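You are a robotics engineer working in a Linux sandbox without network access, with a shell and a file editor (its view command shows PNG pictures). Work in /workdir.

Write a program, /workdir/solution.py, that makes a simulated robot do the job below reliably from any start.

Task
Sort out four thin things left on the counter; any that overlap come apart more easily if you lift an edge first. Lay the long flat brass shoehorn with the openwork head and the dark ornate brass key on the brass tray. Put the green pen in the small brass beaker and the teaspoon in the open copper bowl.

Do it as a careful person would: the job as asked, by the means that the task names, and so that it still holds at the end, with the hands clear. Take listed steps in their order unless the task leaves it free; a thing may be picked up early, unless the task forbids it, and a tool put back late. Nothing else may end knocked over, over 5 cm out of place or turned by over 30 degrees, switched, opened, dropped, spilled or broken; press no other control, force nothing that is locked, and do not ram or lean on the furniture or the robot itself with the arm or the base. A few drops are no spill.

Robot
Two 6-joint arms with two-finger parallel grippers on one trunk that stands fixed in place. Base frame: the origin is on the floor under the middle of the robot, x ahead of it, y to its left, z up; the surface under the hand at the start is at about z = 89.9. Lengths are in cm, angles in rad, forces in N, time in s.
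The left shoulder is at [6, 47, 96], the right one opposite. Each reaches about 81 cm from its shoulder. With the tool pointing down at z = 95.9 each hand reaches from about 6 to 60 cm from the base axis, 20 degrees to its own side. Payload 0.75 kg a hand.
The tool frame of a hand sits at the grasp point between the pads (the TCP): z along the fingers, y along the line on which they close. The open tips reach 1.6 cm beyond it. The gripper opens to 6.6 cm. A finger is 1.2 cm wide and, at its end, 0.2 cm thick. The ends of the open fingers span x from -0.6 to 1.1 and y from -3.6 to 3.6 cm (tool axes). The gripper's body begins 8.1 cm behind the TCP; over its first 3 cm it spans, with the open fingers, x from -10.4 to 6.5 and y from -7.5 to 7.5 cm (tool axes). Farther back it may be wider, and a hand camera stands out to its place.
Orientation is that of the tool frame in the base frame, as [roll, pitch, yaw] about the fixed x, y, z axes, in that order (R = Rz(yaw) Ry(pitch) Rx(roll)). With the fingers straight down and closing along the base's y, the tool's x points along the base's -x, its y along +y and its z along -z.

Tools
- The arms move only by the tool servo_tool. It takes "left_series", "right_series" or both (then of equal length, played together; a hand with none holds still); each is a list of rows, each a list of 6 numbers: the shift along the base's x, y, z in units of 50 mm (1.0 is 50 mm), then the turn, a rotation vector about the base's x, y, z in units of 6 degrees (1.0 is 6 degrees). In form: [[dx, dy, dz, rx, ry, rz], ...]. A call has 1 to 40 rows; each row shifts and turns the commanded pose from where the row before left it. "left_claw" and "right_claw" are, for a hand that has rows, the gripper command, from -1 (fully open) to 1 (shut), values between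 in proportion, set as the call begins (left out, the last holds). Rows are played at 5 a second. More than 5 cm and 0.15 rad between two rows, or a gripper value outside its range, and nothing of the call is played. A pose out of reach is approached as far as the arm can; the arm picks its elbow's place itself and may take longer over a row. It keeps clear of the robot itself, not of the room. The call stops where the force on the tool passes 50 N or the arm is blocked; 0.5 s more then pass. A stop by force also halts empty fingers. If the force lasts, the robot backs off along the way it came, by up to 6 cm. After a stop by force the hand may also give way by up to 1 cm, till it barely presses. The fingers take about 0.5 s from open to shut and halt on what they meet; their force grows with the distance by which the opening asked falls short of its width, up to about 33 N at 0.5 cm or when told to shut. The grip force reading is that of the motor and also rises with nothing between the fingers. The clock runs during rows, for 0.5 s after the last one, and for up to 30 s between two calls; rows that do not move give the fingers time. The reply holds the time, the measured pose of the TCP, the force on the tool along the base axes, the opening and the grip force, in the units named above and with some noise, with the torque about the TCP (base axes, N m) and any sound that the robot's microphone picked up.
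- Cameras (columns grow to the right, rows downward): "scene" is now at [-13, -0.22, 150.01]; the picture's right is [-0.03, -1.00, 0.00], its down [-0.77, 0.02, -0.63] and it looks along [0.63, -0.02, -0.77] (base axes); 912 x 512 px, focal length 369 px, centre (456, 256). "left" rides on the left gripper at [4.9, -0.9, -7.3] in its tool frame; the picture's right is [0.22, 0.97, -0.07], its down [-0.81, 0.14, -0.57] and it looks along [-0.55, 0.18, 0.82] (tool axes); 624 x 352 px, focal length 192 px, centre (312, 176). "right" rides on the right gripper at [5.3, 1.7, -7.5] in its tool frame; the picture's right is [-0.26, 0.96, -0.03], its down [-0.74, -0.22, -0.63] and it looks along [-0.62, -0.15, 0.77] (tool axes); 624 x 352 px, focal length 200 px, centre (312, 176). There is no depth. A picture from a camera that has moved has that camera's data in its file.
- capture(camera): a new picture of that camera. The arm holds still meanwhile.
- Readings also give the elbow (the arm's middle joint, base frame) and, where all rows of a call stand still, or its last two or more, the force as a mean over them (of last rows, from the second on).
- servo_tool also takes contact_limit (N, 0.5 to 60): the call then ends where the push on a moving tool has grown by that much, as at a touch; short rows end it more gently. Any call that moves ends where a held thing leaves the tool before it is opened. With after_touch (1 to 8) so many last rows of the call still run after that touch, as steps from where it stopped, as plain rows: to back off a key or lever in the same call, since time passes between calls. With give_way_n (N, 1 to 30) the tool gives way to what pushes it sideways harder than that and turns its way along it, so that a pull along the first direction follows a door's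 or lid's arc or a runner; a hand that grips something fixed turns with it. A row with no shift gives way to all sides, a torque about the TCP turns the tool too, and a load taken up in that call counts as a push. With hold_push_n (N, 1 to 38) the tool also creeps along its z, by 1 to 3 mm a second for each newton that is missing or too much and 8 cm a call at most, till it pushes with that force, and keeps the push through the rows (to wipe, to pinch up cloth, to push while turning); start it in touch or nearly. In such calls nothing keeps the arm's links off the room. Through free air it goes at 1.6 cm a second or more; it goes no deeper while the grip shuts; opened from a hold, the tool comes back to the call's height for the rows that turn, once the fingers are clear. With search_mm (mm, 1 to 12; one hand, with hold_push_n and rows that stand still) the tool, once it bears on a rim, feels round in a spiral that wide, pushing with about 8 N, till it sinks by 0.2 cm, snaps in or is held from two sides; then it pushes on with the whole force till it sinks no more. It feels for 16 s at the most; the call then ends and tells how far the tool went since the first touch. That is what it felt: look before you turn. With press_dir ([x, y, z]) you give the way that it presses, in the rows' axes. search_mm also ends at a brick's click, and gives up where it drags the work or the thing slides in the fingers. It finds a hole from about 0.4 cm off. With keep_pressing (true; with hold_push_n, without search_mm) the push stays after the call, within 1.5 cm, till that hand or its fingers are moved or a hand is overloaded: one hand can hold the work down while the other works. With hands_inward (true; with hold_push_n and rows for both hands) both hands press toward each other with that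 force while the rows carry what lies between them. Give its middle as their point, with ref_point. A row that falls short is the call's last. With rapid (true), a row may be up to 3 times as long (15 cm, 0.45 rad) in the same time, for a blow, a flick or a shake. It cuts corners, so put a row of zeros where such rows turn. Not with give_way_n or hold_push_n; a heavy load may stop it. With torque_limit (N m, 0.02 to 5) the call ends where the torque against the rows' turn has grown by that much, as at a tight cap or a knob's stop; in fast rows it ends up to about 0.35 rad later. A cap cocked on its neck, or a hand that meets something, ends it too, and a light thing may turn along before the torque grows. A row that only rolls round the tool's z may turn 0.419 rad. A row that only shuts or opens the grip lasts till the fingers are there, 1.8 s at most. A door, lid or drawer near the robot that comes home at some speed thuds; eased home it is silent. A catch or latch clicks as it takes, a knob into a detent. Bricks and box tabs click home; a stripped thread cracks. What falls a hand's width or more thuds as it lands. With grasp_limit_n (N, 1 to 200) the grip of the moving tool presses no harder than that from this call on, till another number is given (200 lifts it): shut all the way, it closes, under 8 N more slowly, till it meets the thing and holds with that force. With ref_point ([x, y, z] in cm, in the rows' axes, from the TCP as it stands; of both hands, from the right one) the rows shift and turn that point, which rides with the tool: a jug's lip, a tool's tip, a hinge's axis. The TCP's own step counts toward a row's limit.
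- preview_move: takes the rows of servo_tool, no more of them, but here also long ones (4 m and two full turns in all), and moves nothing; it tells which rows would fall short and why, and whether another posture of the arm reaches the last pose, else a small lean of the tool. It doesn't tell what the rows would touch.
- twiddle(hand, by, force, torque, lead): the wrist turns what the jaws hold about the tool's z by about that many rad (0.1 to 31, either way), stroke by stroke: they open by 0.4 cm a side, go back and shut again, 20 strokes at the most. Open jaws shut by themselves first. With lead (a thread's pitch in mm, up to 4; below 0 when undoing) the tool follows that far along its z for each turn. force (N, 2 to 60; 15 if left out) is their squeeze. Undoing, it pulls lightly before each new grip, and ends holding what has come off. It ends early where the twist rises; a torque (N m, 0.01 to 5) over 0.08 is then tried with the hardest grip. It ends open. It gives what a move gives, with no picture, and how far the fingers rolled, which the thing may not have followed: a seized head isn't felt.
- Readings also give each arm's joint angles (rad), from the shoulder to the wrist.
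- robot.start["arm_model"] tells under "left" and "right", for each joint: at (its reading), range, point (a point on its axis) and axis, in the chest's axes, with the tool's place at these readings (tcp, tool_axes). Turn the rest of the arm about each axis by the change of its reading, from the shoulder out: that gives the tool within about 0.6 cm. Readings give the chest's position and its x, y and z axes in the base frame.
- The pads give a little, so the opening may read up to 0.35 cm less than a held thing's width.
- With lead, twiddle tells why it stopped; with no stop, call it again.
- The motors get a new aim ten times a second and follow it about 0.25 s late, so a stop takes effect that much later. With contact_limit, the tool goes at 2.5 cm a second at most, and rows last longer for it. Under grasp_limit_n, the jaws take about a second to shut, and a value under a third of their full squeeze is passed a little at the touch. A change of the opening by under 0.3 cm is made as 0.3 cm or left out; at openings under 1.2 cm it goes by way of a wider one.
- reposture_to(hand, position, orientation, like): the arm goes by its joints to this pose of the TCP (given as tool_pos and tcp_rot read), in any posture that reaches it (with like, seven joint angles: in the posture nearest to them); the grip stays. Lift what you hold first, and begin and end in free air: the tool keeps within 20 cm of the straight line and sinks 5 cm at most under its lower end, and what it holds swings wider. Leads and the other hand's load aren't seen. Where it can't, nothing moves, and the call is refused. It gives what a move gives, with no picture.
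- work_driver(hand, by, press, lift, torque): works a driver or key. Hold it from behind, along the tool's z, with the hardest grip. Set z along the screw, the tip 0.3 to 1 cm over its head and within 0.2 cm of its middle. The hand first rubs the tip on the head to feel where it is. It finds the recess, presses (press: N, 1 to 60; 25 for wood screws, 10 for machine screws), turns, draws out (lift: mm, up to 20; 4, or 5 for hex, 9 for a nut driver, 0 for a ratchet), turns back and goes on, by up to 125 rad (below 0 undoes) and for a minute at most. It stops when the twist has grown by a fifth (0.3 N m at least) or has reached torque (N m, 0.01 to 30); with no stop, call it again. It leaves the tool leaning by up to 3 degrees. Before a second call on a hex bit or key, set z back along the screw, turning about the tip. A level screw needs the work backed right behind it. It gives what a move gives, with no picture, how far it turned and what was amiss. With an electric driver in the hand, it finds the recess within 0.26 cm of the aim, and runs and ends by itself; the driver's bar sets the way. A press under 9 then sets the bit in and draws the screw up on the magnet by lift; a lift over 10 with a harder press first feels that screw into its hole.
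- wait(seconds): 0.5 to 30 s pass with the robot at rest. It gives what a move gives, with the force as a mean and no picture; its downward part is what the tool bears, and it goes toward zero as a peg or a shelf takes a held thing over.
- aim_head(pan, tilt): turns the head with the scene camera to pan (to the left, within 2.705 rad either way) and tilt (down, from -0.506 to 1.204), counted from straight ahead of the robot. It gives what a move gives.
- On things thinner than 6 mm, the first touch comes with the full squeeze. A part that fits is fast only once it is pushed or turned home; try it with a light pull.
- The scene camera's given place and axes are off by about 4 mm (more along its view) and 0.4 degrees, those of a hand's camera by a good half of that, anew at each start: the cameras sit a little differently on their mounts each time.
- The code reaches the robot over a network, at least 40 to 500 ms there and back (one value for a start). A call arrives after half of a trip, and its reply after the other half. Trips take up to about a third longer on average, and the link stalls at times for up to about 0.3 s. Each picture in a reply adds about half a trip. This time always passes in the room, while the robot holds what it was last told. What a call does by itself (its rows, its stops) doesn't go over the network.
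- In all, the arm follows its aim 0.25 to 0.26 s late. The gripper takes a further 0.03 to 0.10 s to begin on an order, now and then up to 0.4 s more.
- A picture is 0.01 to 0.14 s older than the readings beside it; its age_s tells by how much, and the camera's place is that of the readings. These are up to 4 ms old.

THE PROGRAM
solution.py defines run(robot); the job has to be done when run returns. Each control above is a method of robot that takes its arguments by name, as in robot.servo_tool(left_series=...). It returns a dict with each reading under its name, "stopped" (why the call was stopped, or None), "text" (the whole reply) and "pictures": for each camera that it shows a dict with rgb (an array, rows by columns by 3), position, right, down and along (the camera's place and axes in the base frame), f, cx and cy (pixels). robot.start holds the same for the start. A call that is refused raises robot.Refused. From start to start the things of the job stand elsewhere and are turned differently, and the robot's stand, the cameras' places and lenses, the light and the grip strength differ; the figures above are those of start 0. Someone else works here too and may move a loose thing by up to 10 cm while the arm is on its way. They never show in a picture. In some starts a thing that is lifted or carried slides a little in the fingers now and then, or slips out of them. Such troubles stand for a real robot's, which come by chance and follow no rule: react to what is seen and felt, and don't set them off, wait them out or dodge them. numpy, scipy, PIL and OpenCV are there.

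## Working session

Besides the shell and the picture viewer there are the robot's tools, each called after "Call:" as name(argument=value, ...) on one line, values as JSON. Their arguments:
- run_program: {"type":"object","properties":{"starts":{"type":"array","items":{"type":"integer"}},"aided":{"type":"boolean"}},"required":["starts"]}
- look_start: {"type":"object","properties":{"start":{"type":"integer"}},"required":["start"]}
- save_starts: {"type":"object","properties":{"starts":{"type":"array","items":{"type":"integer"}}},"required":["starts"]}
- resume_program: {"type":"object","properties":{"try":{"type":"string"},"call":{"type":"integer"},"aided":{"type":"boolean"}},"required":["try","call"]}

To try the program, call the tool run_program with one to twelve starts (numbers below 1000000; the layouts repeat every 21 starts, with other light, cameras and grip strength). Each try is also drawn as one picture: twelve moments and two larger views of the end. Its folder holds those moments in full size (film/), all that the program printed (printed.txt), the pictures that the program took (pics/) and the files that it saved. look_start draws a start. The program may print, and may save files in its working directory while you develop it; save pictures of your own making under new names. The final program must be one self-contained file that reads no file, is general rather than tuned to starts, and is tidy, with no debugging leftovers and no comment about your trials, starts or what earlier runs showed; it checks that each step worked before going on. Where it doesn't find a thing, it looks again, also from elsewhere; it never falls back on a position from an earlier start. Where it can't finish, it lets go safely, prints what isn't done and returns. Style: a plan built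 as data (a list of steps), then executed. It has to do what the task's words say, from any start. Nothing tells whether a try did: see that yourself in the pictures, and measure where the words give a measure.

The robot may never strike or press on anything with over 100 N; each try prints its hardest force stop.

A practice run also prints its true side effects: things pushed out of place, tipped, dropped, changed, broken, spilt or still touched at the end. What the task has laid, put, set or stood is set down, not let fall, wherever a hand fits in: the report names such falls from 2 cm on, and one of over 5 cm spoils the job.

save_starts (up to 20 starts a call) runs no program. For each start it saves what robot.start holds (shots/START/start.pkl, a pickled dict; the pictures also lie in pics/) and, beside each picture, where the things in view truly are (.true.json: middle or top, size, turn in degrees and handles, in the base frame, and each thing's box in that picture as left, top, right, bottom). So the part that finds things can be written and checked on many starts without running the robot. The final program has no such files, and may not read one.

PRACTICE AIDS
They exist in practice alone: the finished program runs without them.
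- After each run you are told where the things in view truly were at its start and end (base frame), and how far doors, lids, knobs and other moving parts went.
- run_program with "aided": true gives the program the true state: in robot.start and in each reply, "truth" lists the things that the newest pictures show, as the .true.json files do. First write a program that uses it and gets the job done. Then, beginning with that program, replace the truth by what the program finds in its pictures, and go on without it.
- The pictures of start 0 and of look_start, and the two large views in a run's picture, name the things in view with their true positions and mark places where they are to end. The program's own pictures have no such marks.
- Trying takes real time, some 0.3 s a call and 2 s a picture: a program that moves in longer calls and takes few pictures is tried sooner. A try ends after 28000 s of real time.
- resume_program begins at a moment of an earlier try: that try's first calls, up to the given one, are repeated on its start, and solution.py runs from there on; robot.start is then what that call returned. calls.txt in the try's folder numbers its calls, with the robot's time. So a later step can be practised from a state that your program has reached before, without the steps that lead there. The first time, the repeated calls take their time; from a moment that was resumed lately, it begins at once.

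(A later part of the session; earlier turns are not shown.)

View /workdir/tmp/z.png

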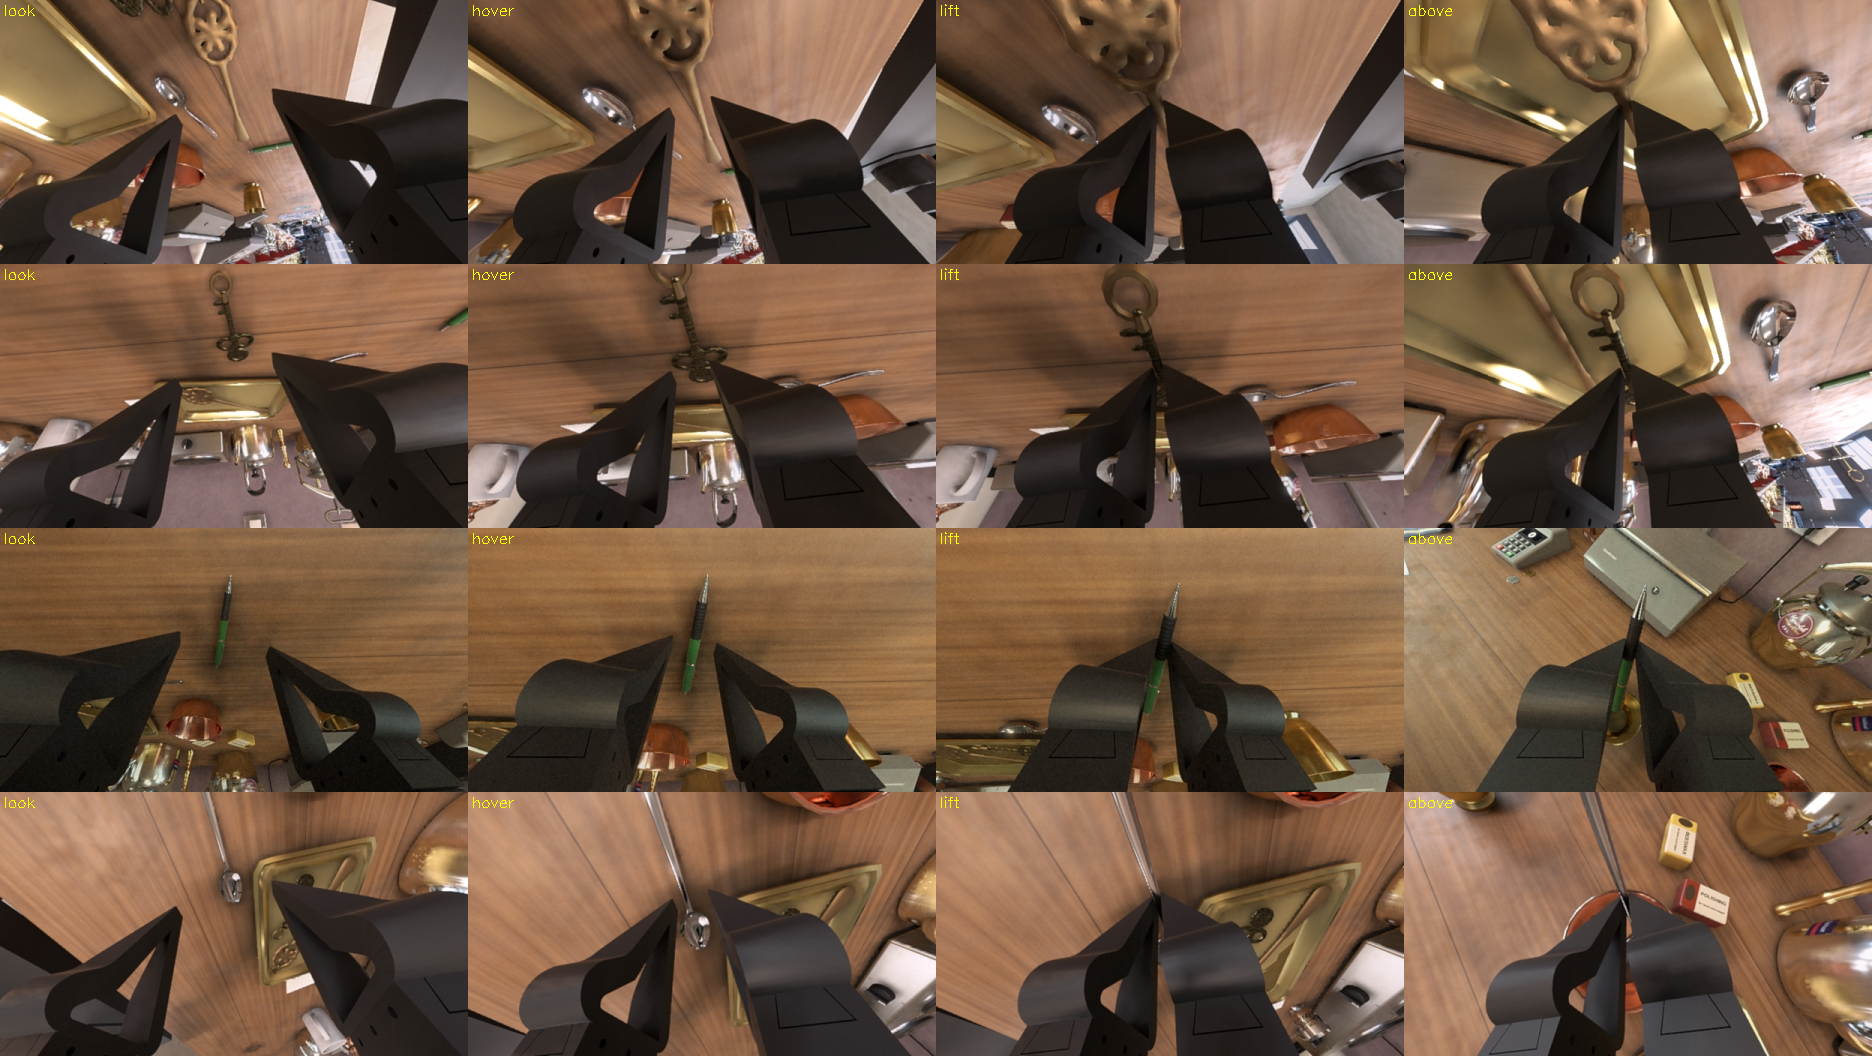

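View /workdir/tmp/z2.png

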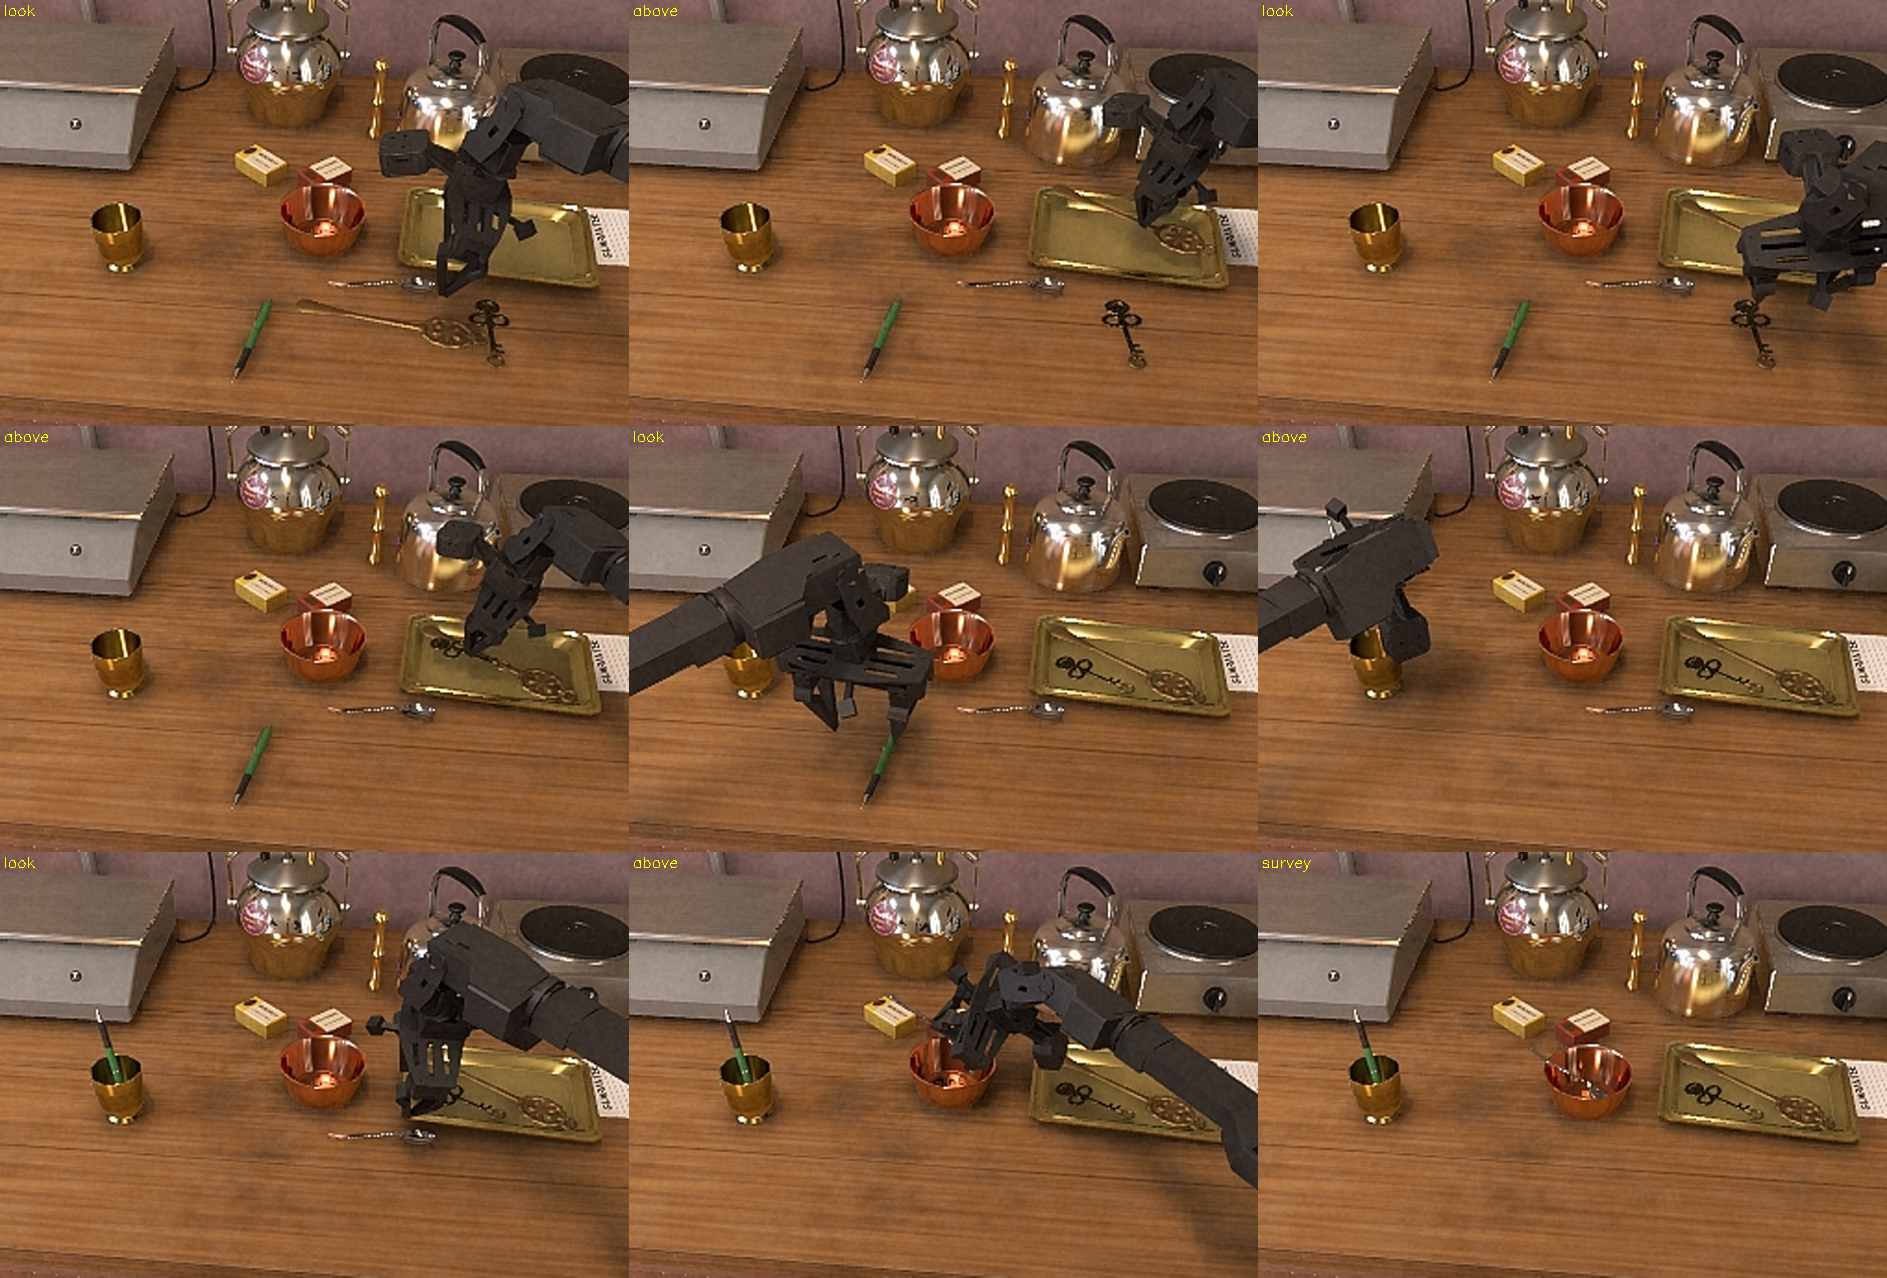

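```bash
cd /workdir && ls -la . src && cat src/a_base.py src/c_arm.py
```

```text
.:
total 88
drwxr-xr-x  8 agent agent  4096 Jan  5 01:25 .
drwxr-xr-x 22 root  root   4096 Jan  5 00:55 ..
-rw-r--r--  1 agent agent  2789 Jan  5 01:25 dev.py
-rw-r--r--  1 agent agent   812 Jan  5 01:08 mont.py
drwxr-xr-x  2 agent agent  4096 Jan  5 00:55 pics
-rw-r--r--  1 agent agent  1362 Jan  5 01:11 probe_head.txt
drwxr-xr-x  5 agent agent  4096 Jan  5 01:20 runs
drwxr-xr-x 22 agent agent  4096 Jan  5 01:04 shots
-rw-r--r--  1 agent agent 24767 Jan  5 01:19 solution.py
drwxr-xr-x  2 agent agent  4096 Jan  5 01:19 src
drwxr-xr-x  3 agent agent  4096 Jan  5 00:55 start0
-rw-r--r--  1 agent agent   707 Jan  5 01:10 t1.py
-rw-r--r--  1 agent agent  2349 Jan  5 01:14 t2.py
-rw-r--r--  1 agent agent  1651 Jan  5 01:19 t3.py
drwxr-xr-x  2 agent agent  4096 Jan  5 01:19 tmp
-rw-r--r--  1 agent agent   749 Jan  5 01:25 trace.py

src:
total 40
drwxr-xr-x 2 agent agent 4096 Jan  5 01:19 .
drwxr-xr-x 8 agent agent 4096 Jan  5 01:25 ..
-rw-r--r-- 1 agent agent 3358 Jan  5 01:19 a_base.py
-rw-r--r-- 1 agent agent 6768 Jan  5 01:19 c_arm.py
-rw-r--r-- 1 agent agent 9971 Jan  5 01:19 d_plan.py
-rw-r--r-- 1 agent agent 3600 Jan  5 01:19 e_aided.py
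-rw-r--r-- 1 agent agent 1070 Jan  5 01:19 z_spy.py
"""Sorts a shoehorn, a key, a pen and a teaspoon onto a tray, into a beaker and into a bowl.

Lengths are in cm, angles in degrees and poses are 4 x 4 matrices in the base frame.
A thing's own frame lies on the surface under its middle, with x along its length.
"""
from collections import namedtuple

import cv2
import numpy as np
from scipy import ndimage
from scipy.spatial.transform import Rotation

Step = namedtuple("Step", "item place")
PLAN = [
    Step("shoehorn", "tray"),
    Step("key", "tray"),
    Step("pen", "beaker"),
    Step("teaspoon", "bowl"),
]

# A place to take an item by: its x, its height, the jaws' opening and the sideways cants it allows.
Grip = namedtuple("Grip", "x height opening cants")
# discs: (x, radius) of circles that cover the item; width: at its grips; height: of its axis.
Item = namedtuple("Item", "discs width height grips")
ITEMS = {
    "shoehorn": Item([(-11, 1.1), (-9, 0.9), (-7, 0.7), (-5, 0.5), (-3, 0.4), (-1, 0.4), (1, 0.4),
                      (3, 0.5), (6, 2.4), (7.7, 2.4), (11, 1)], 0.7, 0.35, [Grip(2.2, 0.35, 2.8, [0])]),
    "key": Item([(-4.8, 1), (-2.8, 1), (-0.7, 0.4), (2.1, 2.5), (4.4, 1.5)], 0.6, 0.3,
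                [Grip(-0.2, 0.3, 2.6, [0])]),
    "pen": Item([(x, 0.6) for x in np.linspace(-6.5, 6.5, 9)], 1.0, 0.5,
                [Grip(-2.6, 0.5, 3.2, [0]), Grip(2.6, 0.5, 3.2, [0])]),
    "teaspoon": Item([(-6.5, 0.5), (-4.5, 0.5), (-2.5, 0.4), (-0.5, 0.3), (1.5, 0.3), (4, 1.4), (5.7, 1.3)],
                     0.5, 0.8, [Grip(0.3, 1.1, 2.4, [-21, -14, -7, 0, 7, 14, 21])]),
}
# Walls of the round vessels as (radius, height), from the foot to the rim.
WALLS = {
    "beaker": [(2.3, 0.0), (2.7, 1.8), (3.1, 4.0), (3.3, 7.5)],
    "bowl": [(3.2, 0.0), (4.6, 1.0), (5.4, 3.0), (5.9, 5.0)],
}
FLOORS = {"beaker": 1.4, "bowl": 0.5, "tray": 0.4}
TRAY_HALF, TRAY_FLOOR_HALF, TRAY_HEIGHT = np.array([13.0, 9.0]), np.array([10.3, 6.2]), 1.5


class Setback(Exception):
    """An action did not work out; the step starts again from a fresh look."""


# ---------------------------------------------------------------- geometry

def shift(x=0.0, y=0.0, z=0.0):
    offset = np.stack(np.broadcast_arrays(x, y, z), -1)
    pose = np.tile(np.eye(4), offset.shape[:-1] + (1, 1))
    pose[..., :3, 3] = offset
    return pose


def turn(axis, angle):
    angle = np.radians(angle)
    i, j = {"x": (1, 2), "y": (2, 0), "z": (0, 1)}[axis]
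    pose = np.tile(np.eye(4), np.shape(angle) + (1, 1))
    pose[..., i, i] = pose[..., j, j] = np.cos(angle)
    pose[..., j, i], pose[..., i, j] = np.sin(angle), -np.sin(angle)
    return pose


def apply(pose, points):
    """Points (n x 3) as seen from outside each of the poses."""
    return np.asarray(points) @ np.swapaxes(pose[..., :3, :3], -1, -2) + pose[..., None, :3, 3]


def combinations(*values):
    return [a.ravel() for a in np.meshgrid(*values, indexing="ij")]


def heading(pose):
    return np.degrees(np.arctan2(pose[..., 1, 0], pose[..., 0, 0]))


def difference(start, end):
    """The shift and the rotation vector that lead from one pose to another."""
    rotation = Rotation.from_matrix(end[:3, :3] @ start[:3, :3].T)
    return end[:3, 3] - start[:3, 3], rotation.as_rotvec(degrees=True)


def length(vectors):
    return np.linalg.norm(vectors, axis=-1)


def excess(value, limit):
    return np.maximum(value - limit, 0)


# ---------------------------------------------------------------- arms

DOWN = turn("y", 180)
UPPER_ARM, FOREARM, HAND, FINGERTIP, FULL_OPENING = 30.59, 30.0, 19.98, 1.6, 6.6
# The parts of the hand as balls (x, y, z, radius) in the tool frame; a finger's y is from its pad.
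FINGER_BALLS = [(0.25, 0.1, 1, 0.6), (0.25, 0.4, -0.4, 0.9), (0.25, 0.8, -2, 1.3),
                (0.25, 1.4, -4.3, 1.8), (0.25, 1.2, -6.7, 1.9)]
BODY_BALLS = [(x, y, -10.4, 2.4) for x in (-1, 1) for y in (-5.4, -1.8, 1.8, 5.4)] + [
    (5.4, 0, -7.9, 1.6), (-5, 0, -13, 2.2), (-8.3, 0, -12.3, 3), (0, 0, -15, 3.6), (0, 0, -20, 4)]


class Arm:
    def __init__(self, robot, side):
        self.robot, self.side, self.reading = robot, side, robot.start
        model = robot.start["arm_model"][side]
        self.shoulder = np.add(robot.start["chest position"], model["point"][1])
        self.rest = shift(*(self.shoulder + [24, 0, 18])) @ DOWN
        self.command = self.pose
        self.camera = apply(np.linalg.inv(self.pose), [robot.start["pictures"][side]["position"]])[0]

    @property
    def pose(self):
        pose = shift(*self.reading[self.side + "_tool_pos"])
        pose[:3, :3] = Rotation.from_euler("xyz", self.reading[self.side + "_tcp_rot"]).as_matrix()
        return pose

    @property
    def opening(self):
        return self.reading[self.side + "_gripper_width"]

    def wrist(self, pose):
        """The wrist's place, from the shoulder."""
        return pose[..., :3, 3] - HAND * pose[..., :3, 2] - self.shoulder

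    def angles(self, pose):
        """The forearm's swing and dip and the wrist's roll, bend and spin at a tool pose."""
        wrist = self.wrist(pose)
        span = length(wrist)
        swing = np.degrees(np.arctan2(wrist[..., 1], wrist[..., 0]))
        corner = (span ** 2 + FOREARM ** 2 - UPPER_ARM ** 2) / (2 * span * FOREARM)
        dip = np.degrees(np.arccos(np.clip(corner, -1, 1)) - np.arcsin(wrist[..., 2] / span))
        m = turn("y", -dip) @ turn("z", -swing) @ pose @ turn("y", -90)
        joints = np.degrees([np.arctan2(m[..., 1, 0], -m[..., 2, 0]),
                             np.arccos(np.clip(m[..., 0, 0], -1, 1)),
                             np.arctan2(m[..., 0, 1], m[..., 0, 2])])
        return np.stack([swing, dip, *joints])

    def strain(self, pose):
        """A cost that grows toward the arm's limits and is infinite beyond them."""
        span = length(self.wrist(pose))
        _, _, roll, bend, spin = np.abs(self.angles(pose))
        within = (span < 59.5) & (span > 20) & (bend > 14) & (bend < 120) & (spin < 165) & (roll < 95)
        cost = (excess(span, 56.5) / 2) ** 2 + (excess(spin, 120) / 50) ** 2 + (excess(30, bend) / 12) ** 2
        return np.where(within, cost + (roll / 70) ** 2, np.inf)

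    def within_reach(self, pose, reach=60.0):
        """The pose, drawn level toward the shoulder as far as the arm's length demands."""
        wrist = self.wrist(pose)
        share = np.sqrt(reach ** 2 - wrist[..., 2] ** 2) / length(wrist[..., :2])
        back = wrist * np.minimum(share - 1, 0)[..., None]
        return shift(back[..., 0], back[..., 1]) @ pose

    def balls(self, opening):
        """Balls that cover the fingers, and balls that cover the rest of the hand."""
        fingers = [(x, side * (opening / 2 + y), z, r) for side in (-1, 1) for x, y, z, r in FINGER_BALLS]
        return np.array(fingers), np.array(BODY_BALLS + [(*(self.camera + [0.4, 0, -0.6]), 1.4)])

    def between(self, start, end, stride=3.0):
        """Poses on the straight way to a pose, turning as the wrist's joints allow."""
        first, last = self.angles(start), self.angles(end)
        way = end[:3, 3] - start[:3, 3]
        count = int(max(length(way) / stride, length(last - first) / 5)) + 1
        share = np.arange(1, count + 1) / count
        swing, dip, roll, bend, spin = first[:, None] + np.outer(last - first, share)
        poses = (shift(*(start[:3, 3, None] + np.outer(way, share))) @ turn("z", swing) @ turn("y", dip)
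                 @ turn("x", roll) @ turn("y", bend) @ turn("x", spin) @ turn("y", 90))
        return self.within_reach(poses, 60.3)

    def follow(self, poses, opening=None, pause=1):
        """Commands the poses in turn; the opening is set as the move begins."""
        moves, previous = [], self.command
        for pose in [*poses, *[poses[-1]] * pause]:
            offset, rotation = difference(previous, pose)
            parts = int(max(length(offset) / 4.5, length(rotation) / 8)) + 1
            moves += [((np.r_[offset / 5, rotation / 6] / parts).tolist(), pose)] * parts
            previous = pose
        grip = {} if opening is None else {self.side + "_claw": float(1 - 2 * opening / FULL_OPENING)}
        for first in range(0, len(moves), 40):
            rows, reached = zip(*moves[first:first + 40])
            try:
                self.reading = self.robot.servo_tool(**{self.side + "_series": list(rows)}, **grip)
            except self.robot.Refused as refusal:
                raise Setback(f"a move was refused: {refusal}") from refusal
            self.command = reached[-1]
            if self.reading["stopped"] or "out of reach" in self.reading["text"]:
                self.command = self.pose
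                raise Setback(self.reading["stopped"] or "a pose was out of reach")

    def move(self, pose, opening=None, stride=2.0):
        self.follow(self.between(self.command, pose, stride), opening)

    def set_opening(self, opening):
        self.follow([self.command], opening, pause=3)

    def correction(self, pose):
        """The command that makes up for how far the soft joints leave the tool off this pose."""
        offset, rotation = difference(self.pose, pose)
        command = shift(*offset) @ self.command
        command[:3, :3] = Rotation.from_rotvec(rotation, degrees=True).as_matrix() @ command[:3, :3]
        return command

    def settle(self, pose, tolerance=0.25):
        for _ in range(4):
            offset, rotation = difference(self.pose, pose)
            if length(offset) < tolerance and length(rotation) < 2:
                return
            self.move(self.correction(pose))

    def touch_down(self, pose, reserve):
        """Lowers the tool onto a surface expected within the reserve of the pose, until it stalls."""
        while self.pose[2, 3] > pose[2, 3] - reserve:
            height = self.pose[2, 3]
            step = float(np.clip(height - pose[2, 3] - reserve, 0.35, 1.5))
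            self.move(self.correction(shift(z=height - step - pose[2, 3]) @ pose))
            lag = self.pose[2, 3] - self.command[2, 3]
            if lag > 2.2 or (height - self.pose[2, 3] < 0.06 and lag > 0.3):
                return
        raise Setback("no surface was felt")
```

```bash
cd /workdir && cat src/d_plan.py src/e_aided.py src/z_spy.py
```

```text
# ---------------------------------------------------------------- planning

def item_balls(name):
    """Balls that cover an item, in its own frame."""
    return np.array([(x, 0, ITEMS[name].height, r) for x, r in ITEMS[name].discs])


def wall_distance(wall, radius, height):
    distance = np.inf
    for (r0, h0), (r1, h1) in zip(wall, wall[1:]):
        dr, dh = r1 - r0, h1 - h0
        share = np.clip(((radius - r0) * dr + (height - h0) * dh) / (dr * dr + dh * dh), 0, 1)
        distance = np.minimum(distance, np.hypot(radius - r0 - share * dr, height - h0 - share * dh))
    return distance


class World:
    """Where things were last seen."""

    def __init__(self, level):
        self.level = level
        self.poses = {}
        self.filled = set()

    def distance(self, points):
        """How far points are from the vessels and from what sticks out of them."""
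        height, distance = points[..., 2] - self.level, np.full(points.shape[:-1], np.inf)
        for name, wall in WALLS.items():
            if name in self.poses:
                if name in self.filled:
                    wall = wall + [{"beaker": (7, 12.5), "bowl": (9, 7)}[name]]
                radius = length(points[..., :2] - self.poses[name][:2, 3])
                distance = np.minimum(distance, wall_distance(wall, radius, height))
        return distance

    def clearance(self, arm, poses, opening):
        """The room left round the fingers and round the rest of the hand, at each tool pose."""
        fingers, body = arm.balls(opening)
        points = apply(poses, body[:, :3])
        room = np.minimum(self.distance(points), points[..., 2] - self.level - TRAY_HEIGHT)
        return ((self.distance(apply(poses, fingers[:, :3])) - fingers[:, 3]).min(-1),
                (room - body[:, 3]).min(-1))

    def gap(self, name, poses):
        """The gap that an item lying at each of the poses leaves to the other items."""
        own, gap = item_balls(name), np.full(len(poses), np.inf)
        points = apply(poses, own[:, :3])[..., :2]
        for other in ITEMS.keys() & self.poses.keys() - {name}:
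            balls = item_balls(other)
            for centre, radius in zip(apply(self.poses[other], balls[:, :3]), balls[:, 3]):
                gap = np.minimum(gap, (length(points - centre[:2]) - own[:, 3]).min(-1) - radius)
        return gap


# Ways to set an item down: its poses, their costs and the offsets from which it is lowered.
Spots = namedtuple("Spots", "poses costs entries")
Route = namedtuple("Route", "cost arm grip grasp place spot entry")


def grasps(grip):
    """Tool poses in an item's frame, with the fingertips on the surface, and their costs."""
    flip, lean, cant = combinations([0, 180], np.arange(-35, 36, 7), grip.cants)
    corner = 0.6 * np.sin(np.radians(lean))
    depth = (grip.height - grip.opening / 2 * np.sin(np.radians(np.abs(cant)))) / np.cos(np.radians(cant))
    poses = (shift(grip.x, 0, grip.height) @ turn("z", flip) @ turn("x", cant)
             @ shift(-corner, 0, np.abs(corner) - depth) @ turn("y", lean) @ DOWN @ shift(-0.25, 0, -FINGERTIP))
    return poses, (lean / 22) ** 2 + (cant / 14) ** 2


def tray_overhang(world, name, poses):
    """How far an item reaches beyond the tray's flat floor."""
    balls = item_balls(name)
    points = apply(np.linalg.inv(world.poses["tray"]) @ poses, balls[:, :3])
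    return (np.abs(points[..., :2]) + balls[:, 3:] - TRAY_FLOOR_HALF).max((-1, -2))


def tray_spots(world, name, grip):
    x, y, yaw = combinations(np.arange(-7, 7.1, 0.5), np.arange(-4, 4.1, 0.5), np.arange(0, 360, 5))
    poses = world.poses["tray"] @ shift(x, y, FLOORS["tray"]) @ turn("z", yaw)
    overhang, gap = tray_overhang(world, name, poses), world.gap(name, poses)
    costs = (excess(overhang, -0.3) / 0.7) ** 2 + (excess(2.0, gap) / 0.7) ** 2
    best = [np.flatnonzero(yaw == angle)[costs[yaw == angle].argmin()] for angle in np.unique(yaw)]
    index, roll = combinations([i for i in best if overhang[i] < 1.9], [-12, -6, 0, 6, 12])
    return Spots(poses[index] @ turn("x", roll), costs[index] - costs.min() + (roll / 7) ** 2,
                 np.tile([0, 0, 3.5], (len(index), 1)))


def beaker_spots(world, name, grip):
    """The pen stands nearly upright on the end that is farther from the fingers."""
    yaw, tilt, roll = combinations(np.arange(0, 360, 15), [12, 20], np.arange(-180, 180, 30))
    base = world.poses["beaker"] @ turn("z", yaw)
    aside = 3.0 * np.tan(np.radians(tilt))
    poses = (base @ shift(aside, 0, FLOORS["beaker"] + 0.3) @ turn("y", 90 - tilt) @ turn("x", roll)
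             @ shift(-7.1, 0, -ITEMS[name].height) @ turn("z", 180 * (grip.x > 0)))
    costs = (roll / 70) ** 2 + ((20 - tilt) / 12) ** 2 + (grip.x > 0)
    return Spots(poses, costs, [0, 0, 8.0] - aside[:, None] * base[:, :3, 0])


def bowl_spots(world, name, grip):
    """The spoon's scoop is on the bowl's floor and its handle slants up over the rim."""
    yaw, tilt, roll = combinations(np.arange(0, 360, 15), [34, 41, 48, 56], np.arange(-60, 61, 15))
    base = world.poses["bowl"] @ turn("z", yaw)
    scoop = np.hypot(2.3 * np.sin(np.radians(tilt)), np.cos(np.radians(tilt)))
    poses = (base @ shift(1.3, 0, FLOORS["bowl"] + scoop + 0.3) @ turn("y", tilt) @ turn("x", roll)
             @ shift(-4.7, 0, -1))
    return Spots(poses, (roll / 35) ** 2 + ((tilt - 34) / 12) ** 2, np.tile([0, 0, 6.0], (len(yaw), 1)))


SPOTS = {"tray": tray_spots, "beaker": beaker_spots, "bowl": bowl_spots}
HOVER = np.array([0, 0, 3.0])


def tool_costs(world, arm, poses, entries, opening):
    """The cost of working at each tool pose and of coming in to it; infinite where it can't be done."""
    raised = poses.copy()
    raised[..., :3, 3] += entries
    costs = np.where(length(arm.wrist(raised)) < 60, 0.0, np.inf)
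    near = np.isfinite(costs)
    costs[near] = np.maximum(arm.strain(poses[near]), arm.strain(raised[near]))
    near = np.isfinite(costs)
    fingers, body = world.clearance(arm, poses[near], opening)
    costs[near] += np.where((fingers > 0.2) & (body > 0.6),
                            (excess(1.2, fingers) / 0.6) ** 2 + (excess(2.5, body) / 0.9) ** 2, np.inf)
    return costs


def spot_costs(world, arm, grip, spots, grasp_poses):
    """A table of costs: a row for each spot, a column for each grasp."""
    poses = spots.poses[:, None] @ grasp_poses
    return spots.costs[:, None] + tool_costs(world, arm, poses, spots.entries[:, None], grip.opening)


def counter_spots(world, name):
    """Free places on the counter where an item can wait for a better grasp or for the other hand."""
    x, y, yaw = combinations([38, 44, 50], np.arange(-24, 25, 8), np.arange(0, 360, 30))
    poses, balls = shift(x, y, world.level) @ turn("z", yaw), item_balls(name)
    points = apply(poses, balls[:, :3])
    room = np.minimum(world.gap(name, poses), (world.distance(points) - balls[:, 3]).min(-1) - 2)
    if "tray" in world.poses:
        outside = np.abs(apply(np.linalg.inv(world.poses["tray"]), points)[..., :2]) - TRAY_HALF
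        room = np.minimum(room, (outside.max(-1) - balls[:, 3]).min(-1))
    poses = poses[room > 3]
    return Spots(poses, np.zeros(len(poses)), np.tile(HOVER, (len(poses), 1)))


def plan_route(world, arms, step, detour_cost=9.0):
    """The best hand, grasp and spot for a step, by way of the counter if no hand can do it at once."""
    name, routes, ways = step.item, [], []
    stops = counter_spots(world, name)
    onward = np.full(len(stops.poses), np.inf)
    for arm in arms:
        for grip in ITEMS[name].grips:
            poses, costs = grasps(grip)
            spots = SPOTS[step.place](world, name, grip)
            take = costs + tool_costs(world, arm, world.poses[name] @ poses, HOVER, grip.opening)
            put, stop = (spot_costs(world, arm, grip, where, poses) for where in (spots, stops))
            onward = np.minimum(onward, (stop + costs + put.min(0)).min(1) + detour_cost)
            ways.append((arm, grip, poses, take, spots, put, stop))
    for arm, grip, poses, take, spots, put, stop in ways:
        for place, where, total in ((step.place, spots, take + put),
                                    ("counter", stops, take + stop + onward[:, None])):
            if np.isfinite(total).any():
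                i, j = np.unravel_index(total.argmin(), total.shape)
                routes.append(Route(total[i, j], arm, grip, poses[j], place, where.poses[i], where.entries[i]))
    if not routes:
        raise Setback("no hand can reach it and take it there")
    return min(routes, key=lambda route: route.cost)


def plan_path(world, arm, goal, opening, load=None):
    """The lowest way to the goal on which the hand and its load (balls in the tool frame) stay clear."""
    start, paths = arm.command, []
    low, high = sorted([start[2, 3], goal[2, 3]])
    for height in [low, (low + high) / 2, *(high + np.arange(0, 16, 3))]:
        corners = [arm.within_reach(shift(z=height - pose[2, 3]) @ pose, 59)
                   for pose in (start, goal) if height > pose[2, 3]]
        stations = [start, *corners, goal]
        legs = list(zip(stations, stations[1:]))
        fine = np.concatenate([[start], *[arm.between(a, b, 1.0) for a, b in legs]])
        room = np.minimum(*world.clearance(arm, fine, opening))
        if load is not None:
            points = apply(fine, load[:, :3])
            free = np.minimum(world.distance(points) - load[:, 3], points[..., 2] - world.level - 1)
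            room = np.minimum(room, free.min(-1))
        along = np.r_[0, np.cumsum(length(np.diff(fine[:, :3, 3], axis=0)))]
        wanted = np.minimum(np.minimum(room[0] + 0.1 * along, room[-1] + 0.1 * (along[-1] - along)), 2.8)
        lack = (wanted - room).max() + excess(arm.angles(fine)[3].max(), 124)
        paths.append((max(lack, 0.3), np.concatenate([arm.between(a, b) for a, b in legs])))
        if lack <= 0.3:
            break
    return min(paths, key=lambda path: path[0])[1]


def tpose(n,level):
    t=TRUTH[n]
    return shift(*t['centre'][:2],level)@turn('z',t['yaw']+{'shoehorn':-90,'key':90}.get(n,0))

def run(robot):
    arms=[Arm(robot,'left'),Arm(robot,'right')]
    world=World(TRUTH['pen']['foot_top_z'][0])
    for a in arms:
        if length(a.pose[:3,3]-a.rest[:3,3])>5: a.move(a.rest,stride=3)
    robot.aim_head(pan=0.0,tilt=0.8)
    def cap(c,tag,**k):
        note(tag,**k); robot.capture(camera=c)
    def say(tag,a,n):
        t=TRUTH[n]; c=apply(np.linalg.inv(a.pose),[t['centre']])[0]
        print(' ',tag,'t',a.reading['time'],'w',a.opening,'F',a.reading[a.side+'_wrist_force'][2],'lag %.2f'%(a.pose[2,3]-a.command[2,3]),'in tool',c,'yaw',t['yaw'],'tilt',t['tilt'],'z %.1f'%(t['centre'][2]-world.level),np.array(t['foot_top_z'])-world.level)
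    done=set()
    for st in PLAN:
      n=st.item
      for attempt in range(3):
        cap('scene','survey',item=n)
        for k in TRUTH:
            if k not in done: world.poses[k]=tpose(k,world.level)
        a=None
        try:
            ro=plan_route(world,arms,st); a=ro.arm; g=world.poses[n]@ro.grasp
            print(n,a.side,ro.place,'cost %.1f lean %.0f cant %.0f'%(ro.cost,np.degrees(np.arcsin(g[2,0])),np.degrees(np.arcsin(g[2,1]))),'expect',apply(np.linalg.inv(ro.grasp),[[0,0,ITEMS[n].height]])[0])
            a.follow(plan_path(world,a,a.within_reach(g@shift(z=-10),59),6.6),6.6)
            cap(a.side,'look',item=n); cap('scene','look',item=n)
            if length(tpose(n,0)[:2,3]-world.poses[n][:2,3])>1: raise Setback('moved at look')
            a.move(shift(z=3)@g,ro.grip.opening); a.settle(shift(z=3)@g,0.4)
            cap(a.side,'hover',item=n)
            if length(tpose(n,0)[:2,3]-world.poses[n][:2,3])>1: raise Setback('moved at hover')
            a.touch_down(g,0.9); say('touch dz %.2f'%(a.pose[2,3]-g[2,3]),a,n)
            a.set_opening(0); say('shut',a,n)
            a.move(shift(z=4)@g,stride=0.8); say('lift',a,n); cap(a.side,'lift',item=n,grasp=ro.grasp)
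            if a.opening<0.1: raise Setback('missed')
            load=item_balls(n); load[:,:3]=apply(np.linalg.inv(ro.grasp),load[:,:3])
            rel=np.linalg.inv(world.poses[st.place][:,:])
            spot=ro.spot
            for k in range(2):
                p=spot@ro.grasp; above=shift(*ro.entry)@p
                a.follow(plan_path(world,a,above,1,load)); a.settle(above); say('above',a,n)
                cap(a.side,'above',item=n,grasp=ro.grasp); cap('scene','above',item=n,grasp=ro.grasp,side=a.side)
                d=tpose(st.place,world.level)[:3,3]-world.poses[st.place][:3,3]
                if length(d)<0.5: break
                print('  place moved',d); spot=shift(*d)@spot; world.poses[st.place]=tpose(st.place,world.level)
            if a.opening<0.1: raise Setback('lost')
            if ro.place in('tray','counter'): a.touch_down(p,1.0)
            else:
                a.move(a.correction(shift(z=2)@p),stride=1); a.settle(shift(z=1)@p); say('1 over',a,n); a.settle(p,.2)
            say('down dz %.2f'%(a.pose[2,3]-p[2,3]),a,n)
            a.set_opening(ro.grip.opening); say('open',a,n)
            a.move(a.within_reach(shift(z=3)@p@shift(z=-4),59.5),stride=1); say('away',a,n)
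            ok=ro.place==st.place
        except Setback as e:
            print('  setback',e); ok=False
            if a: a.move(a.within_reach(shift(z=4)@a.command,59))
        if a: a.follow(plan_path(world,a,a.rest,6.6))
        if ok:
            if st.place!='tray': done.add(n); del world.poses[n]; world.filled.add(st.place)
            break
    cap('scene','survey',item='end')


# ================= development only
import pickle, traceback, time as _time
np.set_printoptions(precision=2, suppress=True, linewidth=200)
NAMES={'brass big key':'key','brass shoehorn':'shoehorn','pen':'pen','teaspoon':'teaspoon','brass beaker':'beaker','copper weighing bowl':'bowl','tarnished brass tray':'tray'}
LOG=[]
TRUTH={}
def note(tag,**k): LOG.append(('note',tag,k))
class Spy:
    def __init__(s,robot):
        s._r=robot; s.start=robot.start; s.Refused=robot.Refused; s._log('start',{},robot.start)
    def _log(s,name,k,r):
        q=dict(r); q['pictures']={c:{**p,'rgb':cv2.imencode('.png',p['rgb'])[1]} for c,p in r['pictures'].items()}
        for t in r.get('truth',[]):
            if t['name'] in NAMES: TRUTH[NAMES[t['name']]]=t
        LOG.append((name,k,q))
    def __getattr__(s,name):
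        def f(**k):
            r=getattr(s._r,name)(**k); s._log(name,k,r); return r
        return f
_run=run
def run(robot):
    try: _run(Spy(robot))
    except Exception: print(traceback.format_exc())
    finally: pickle.dump(LOG,open('log.pkl','wb'))
```

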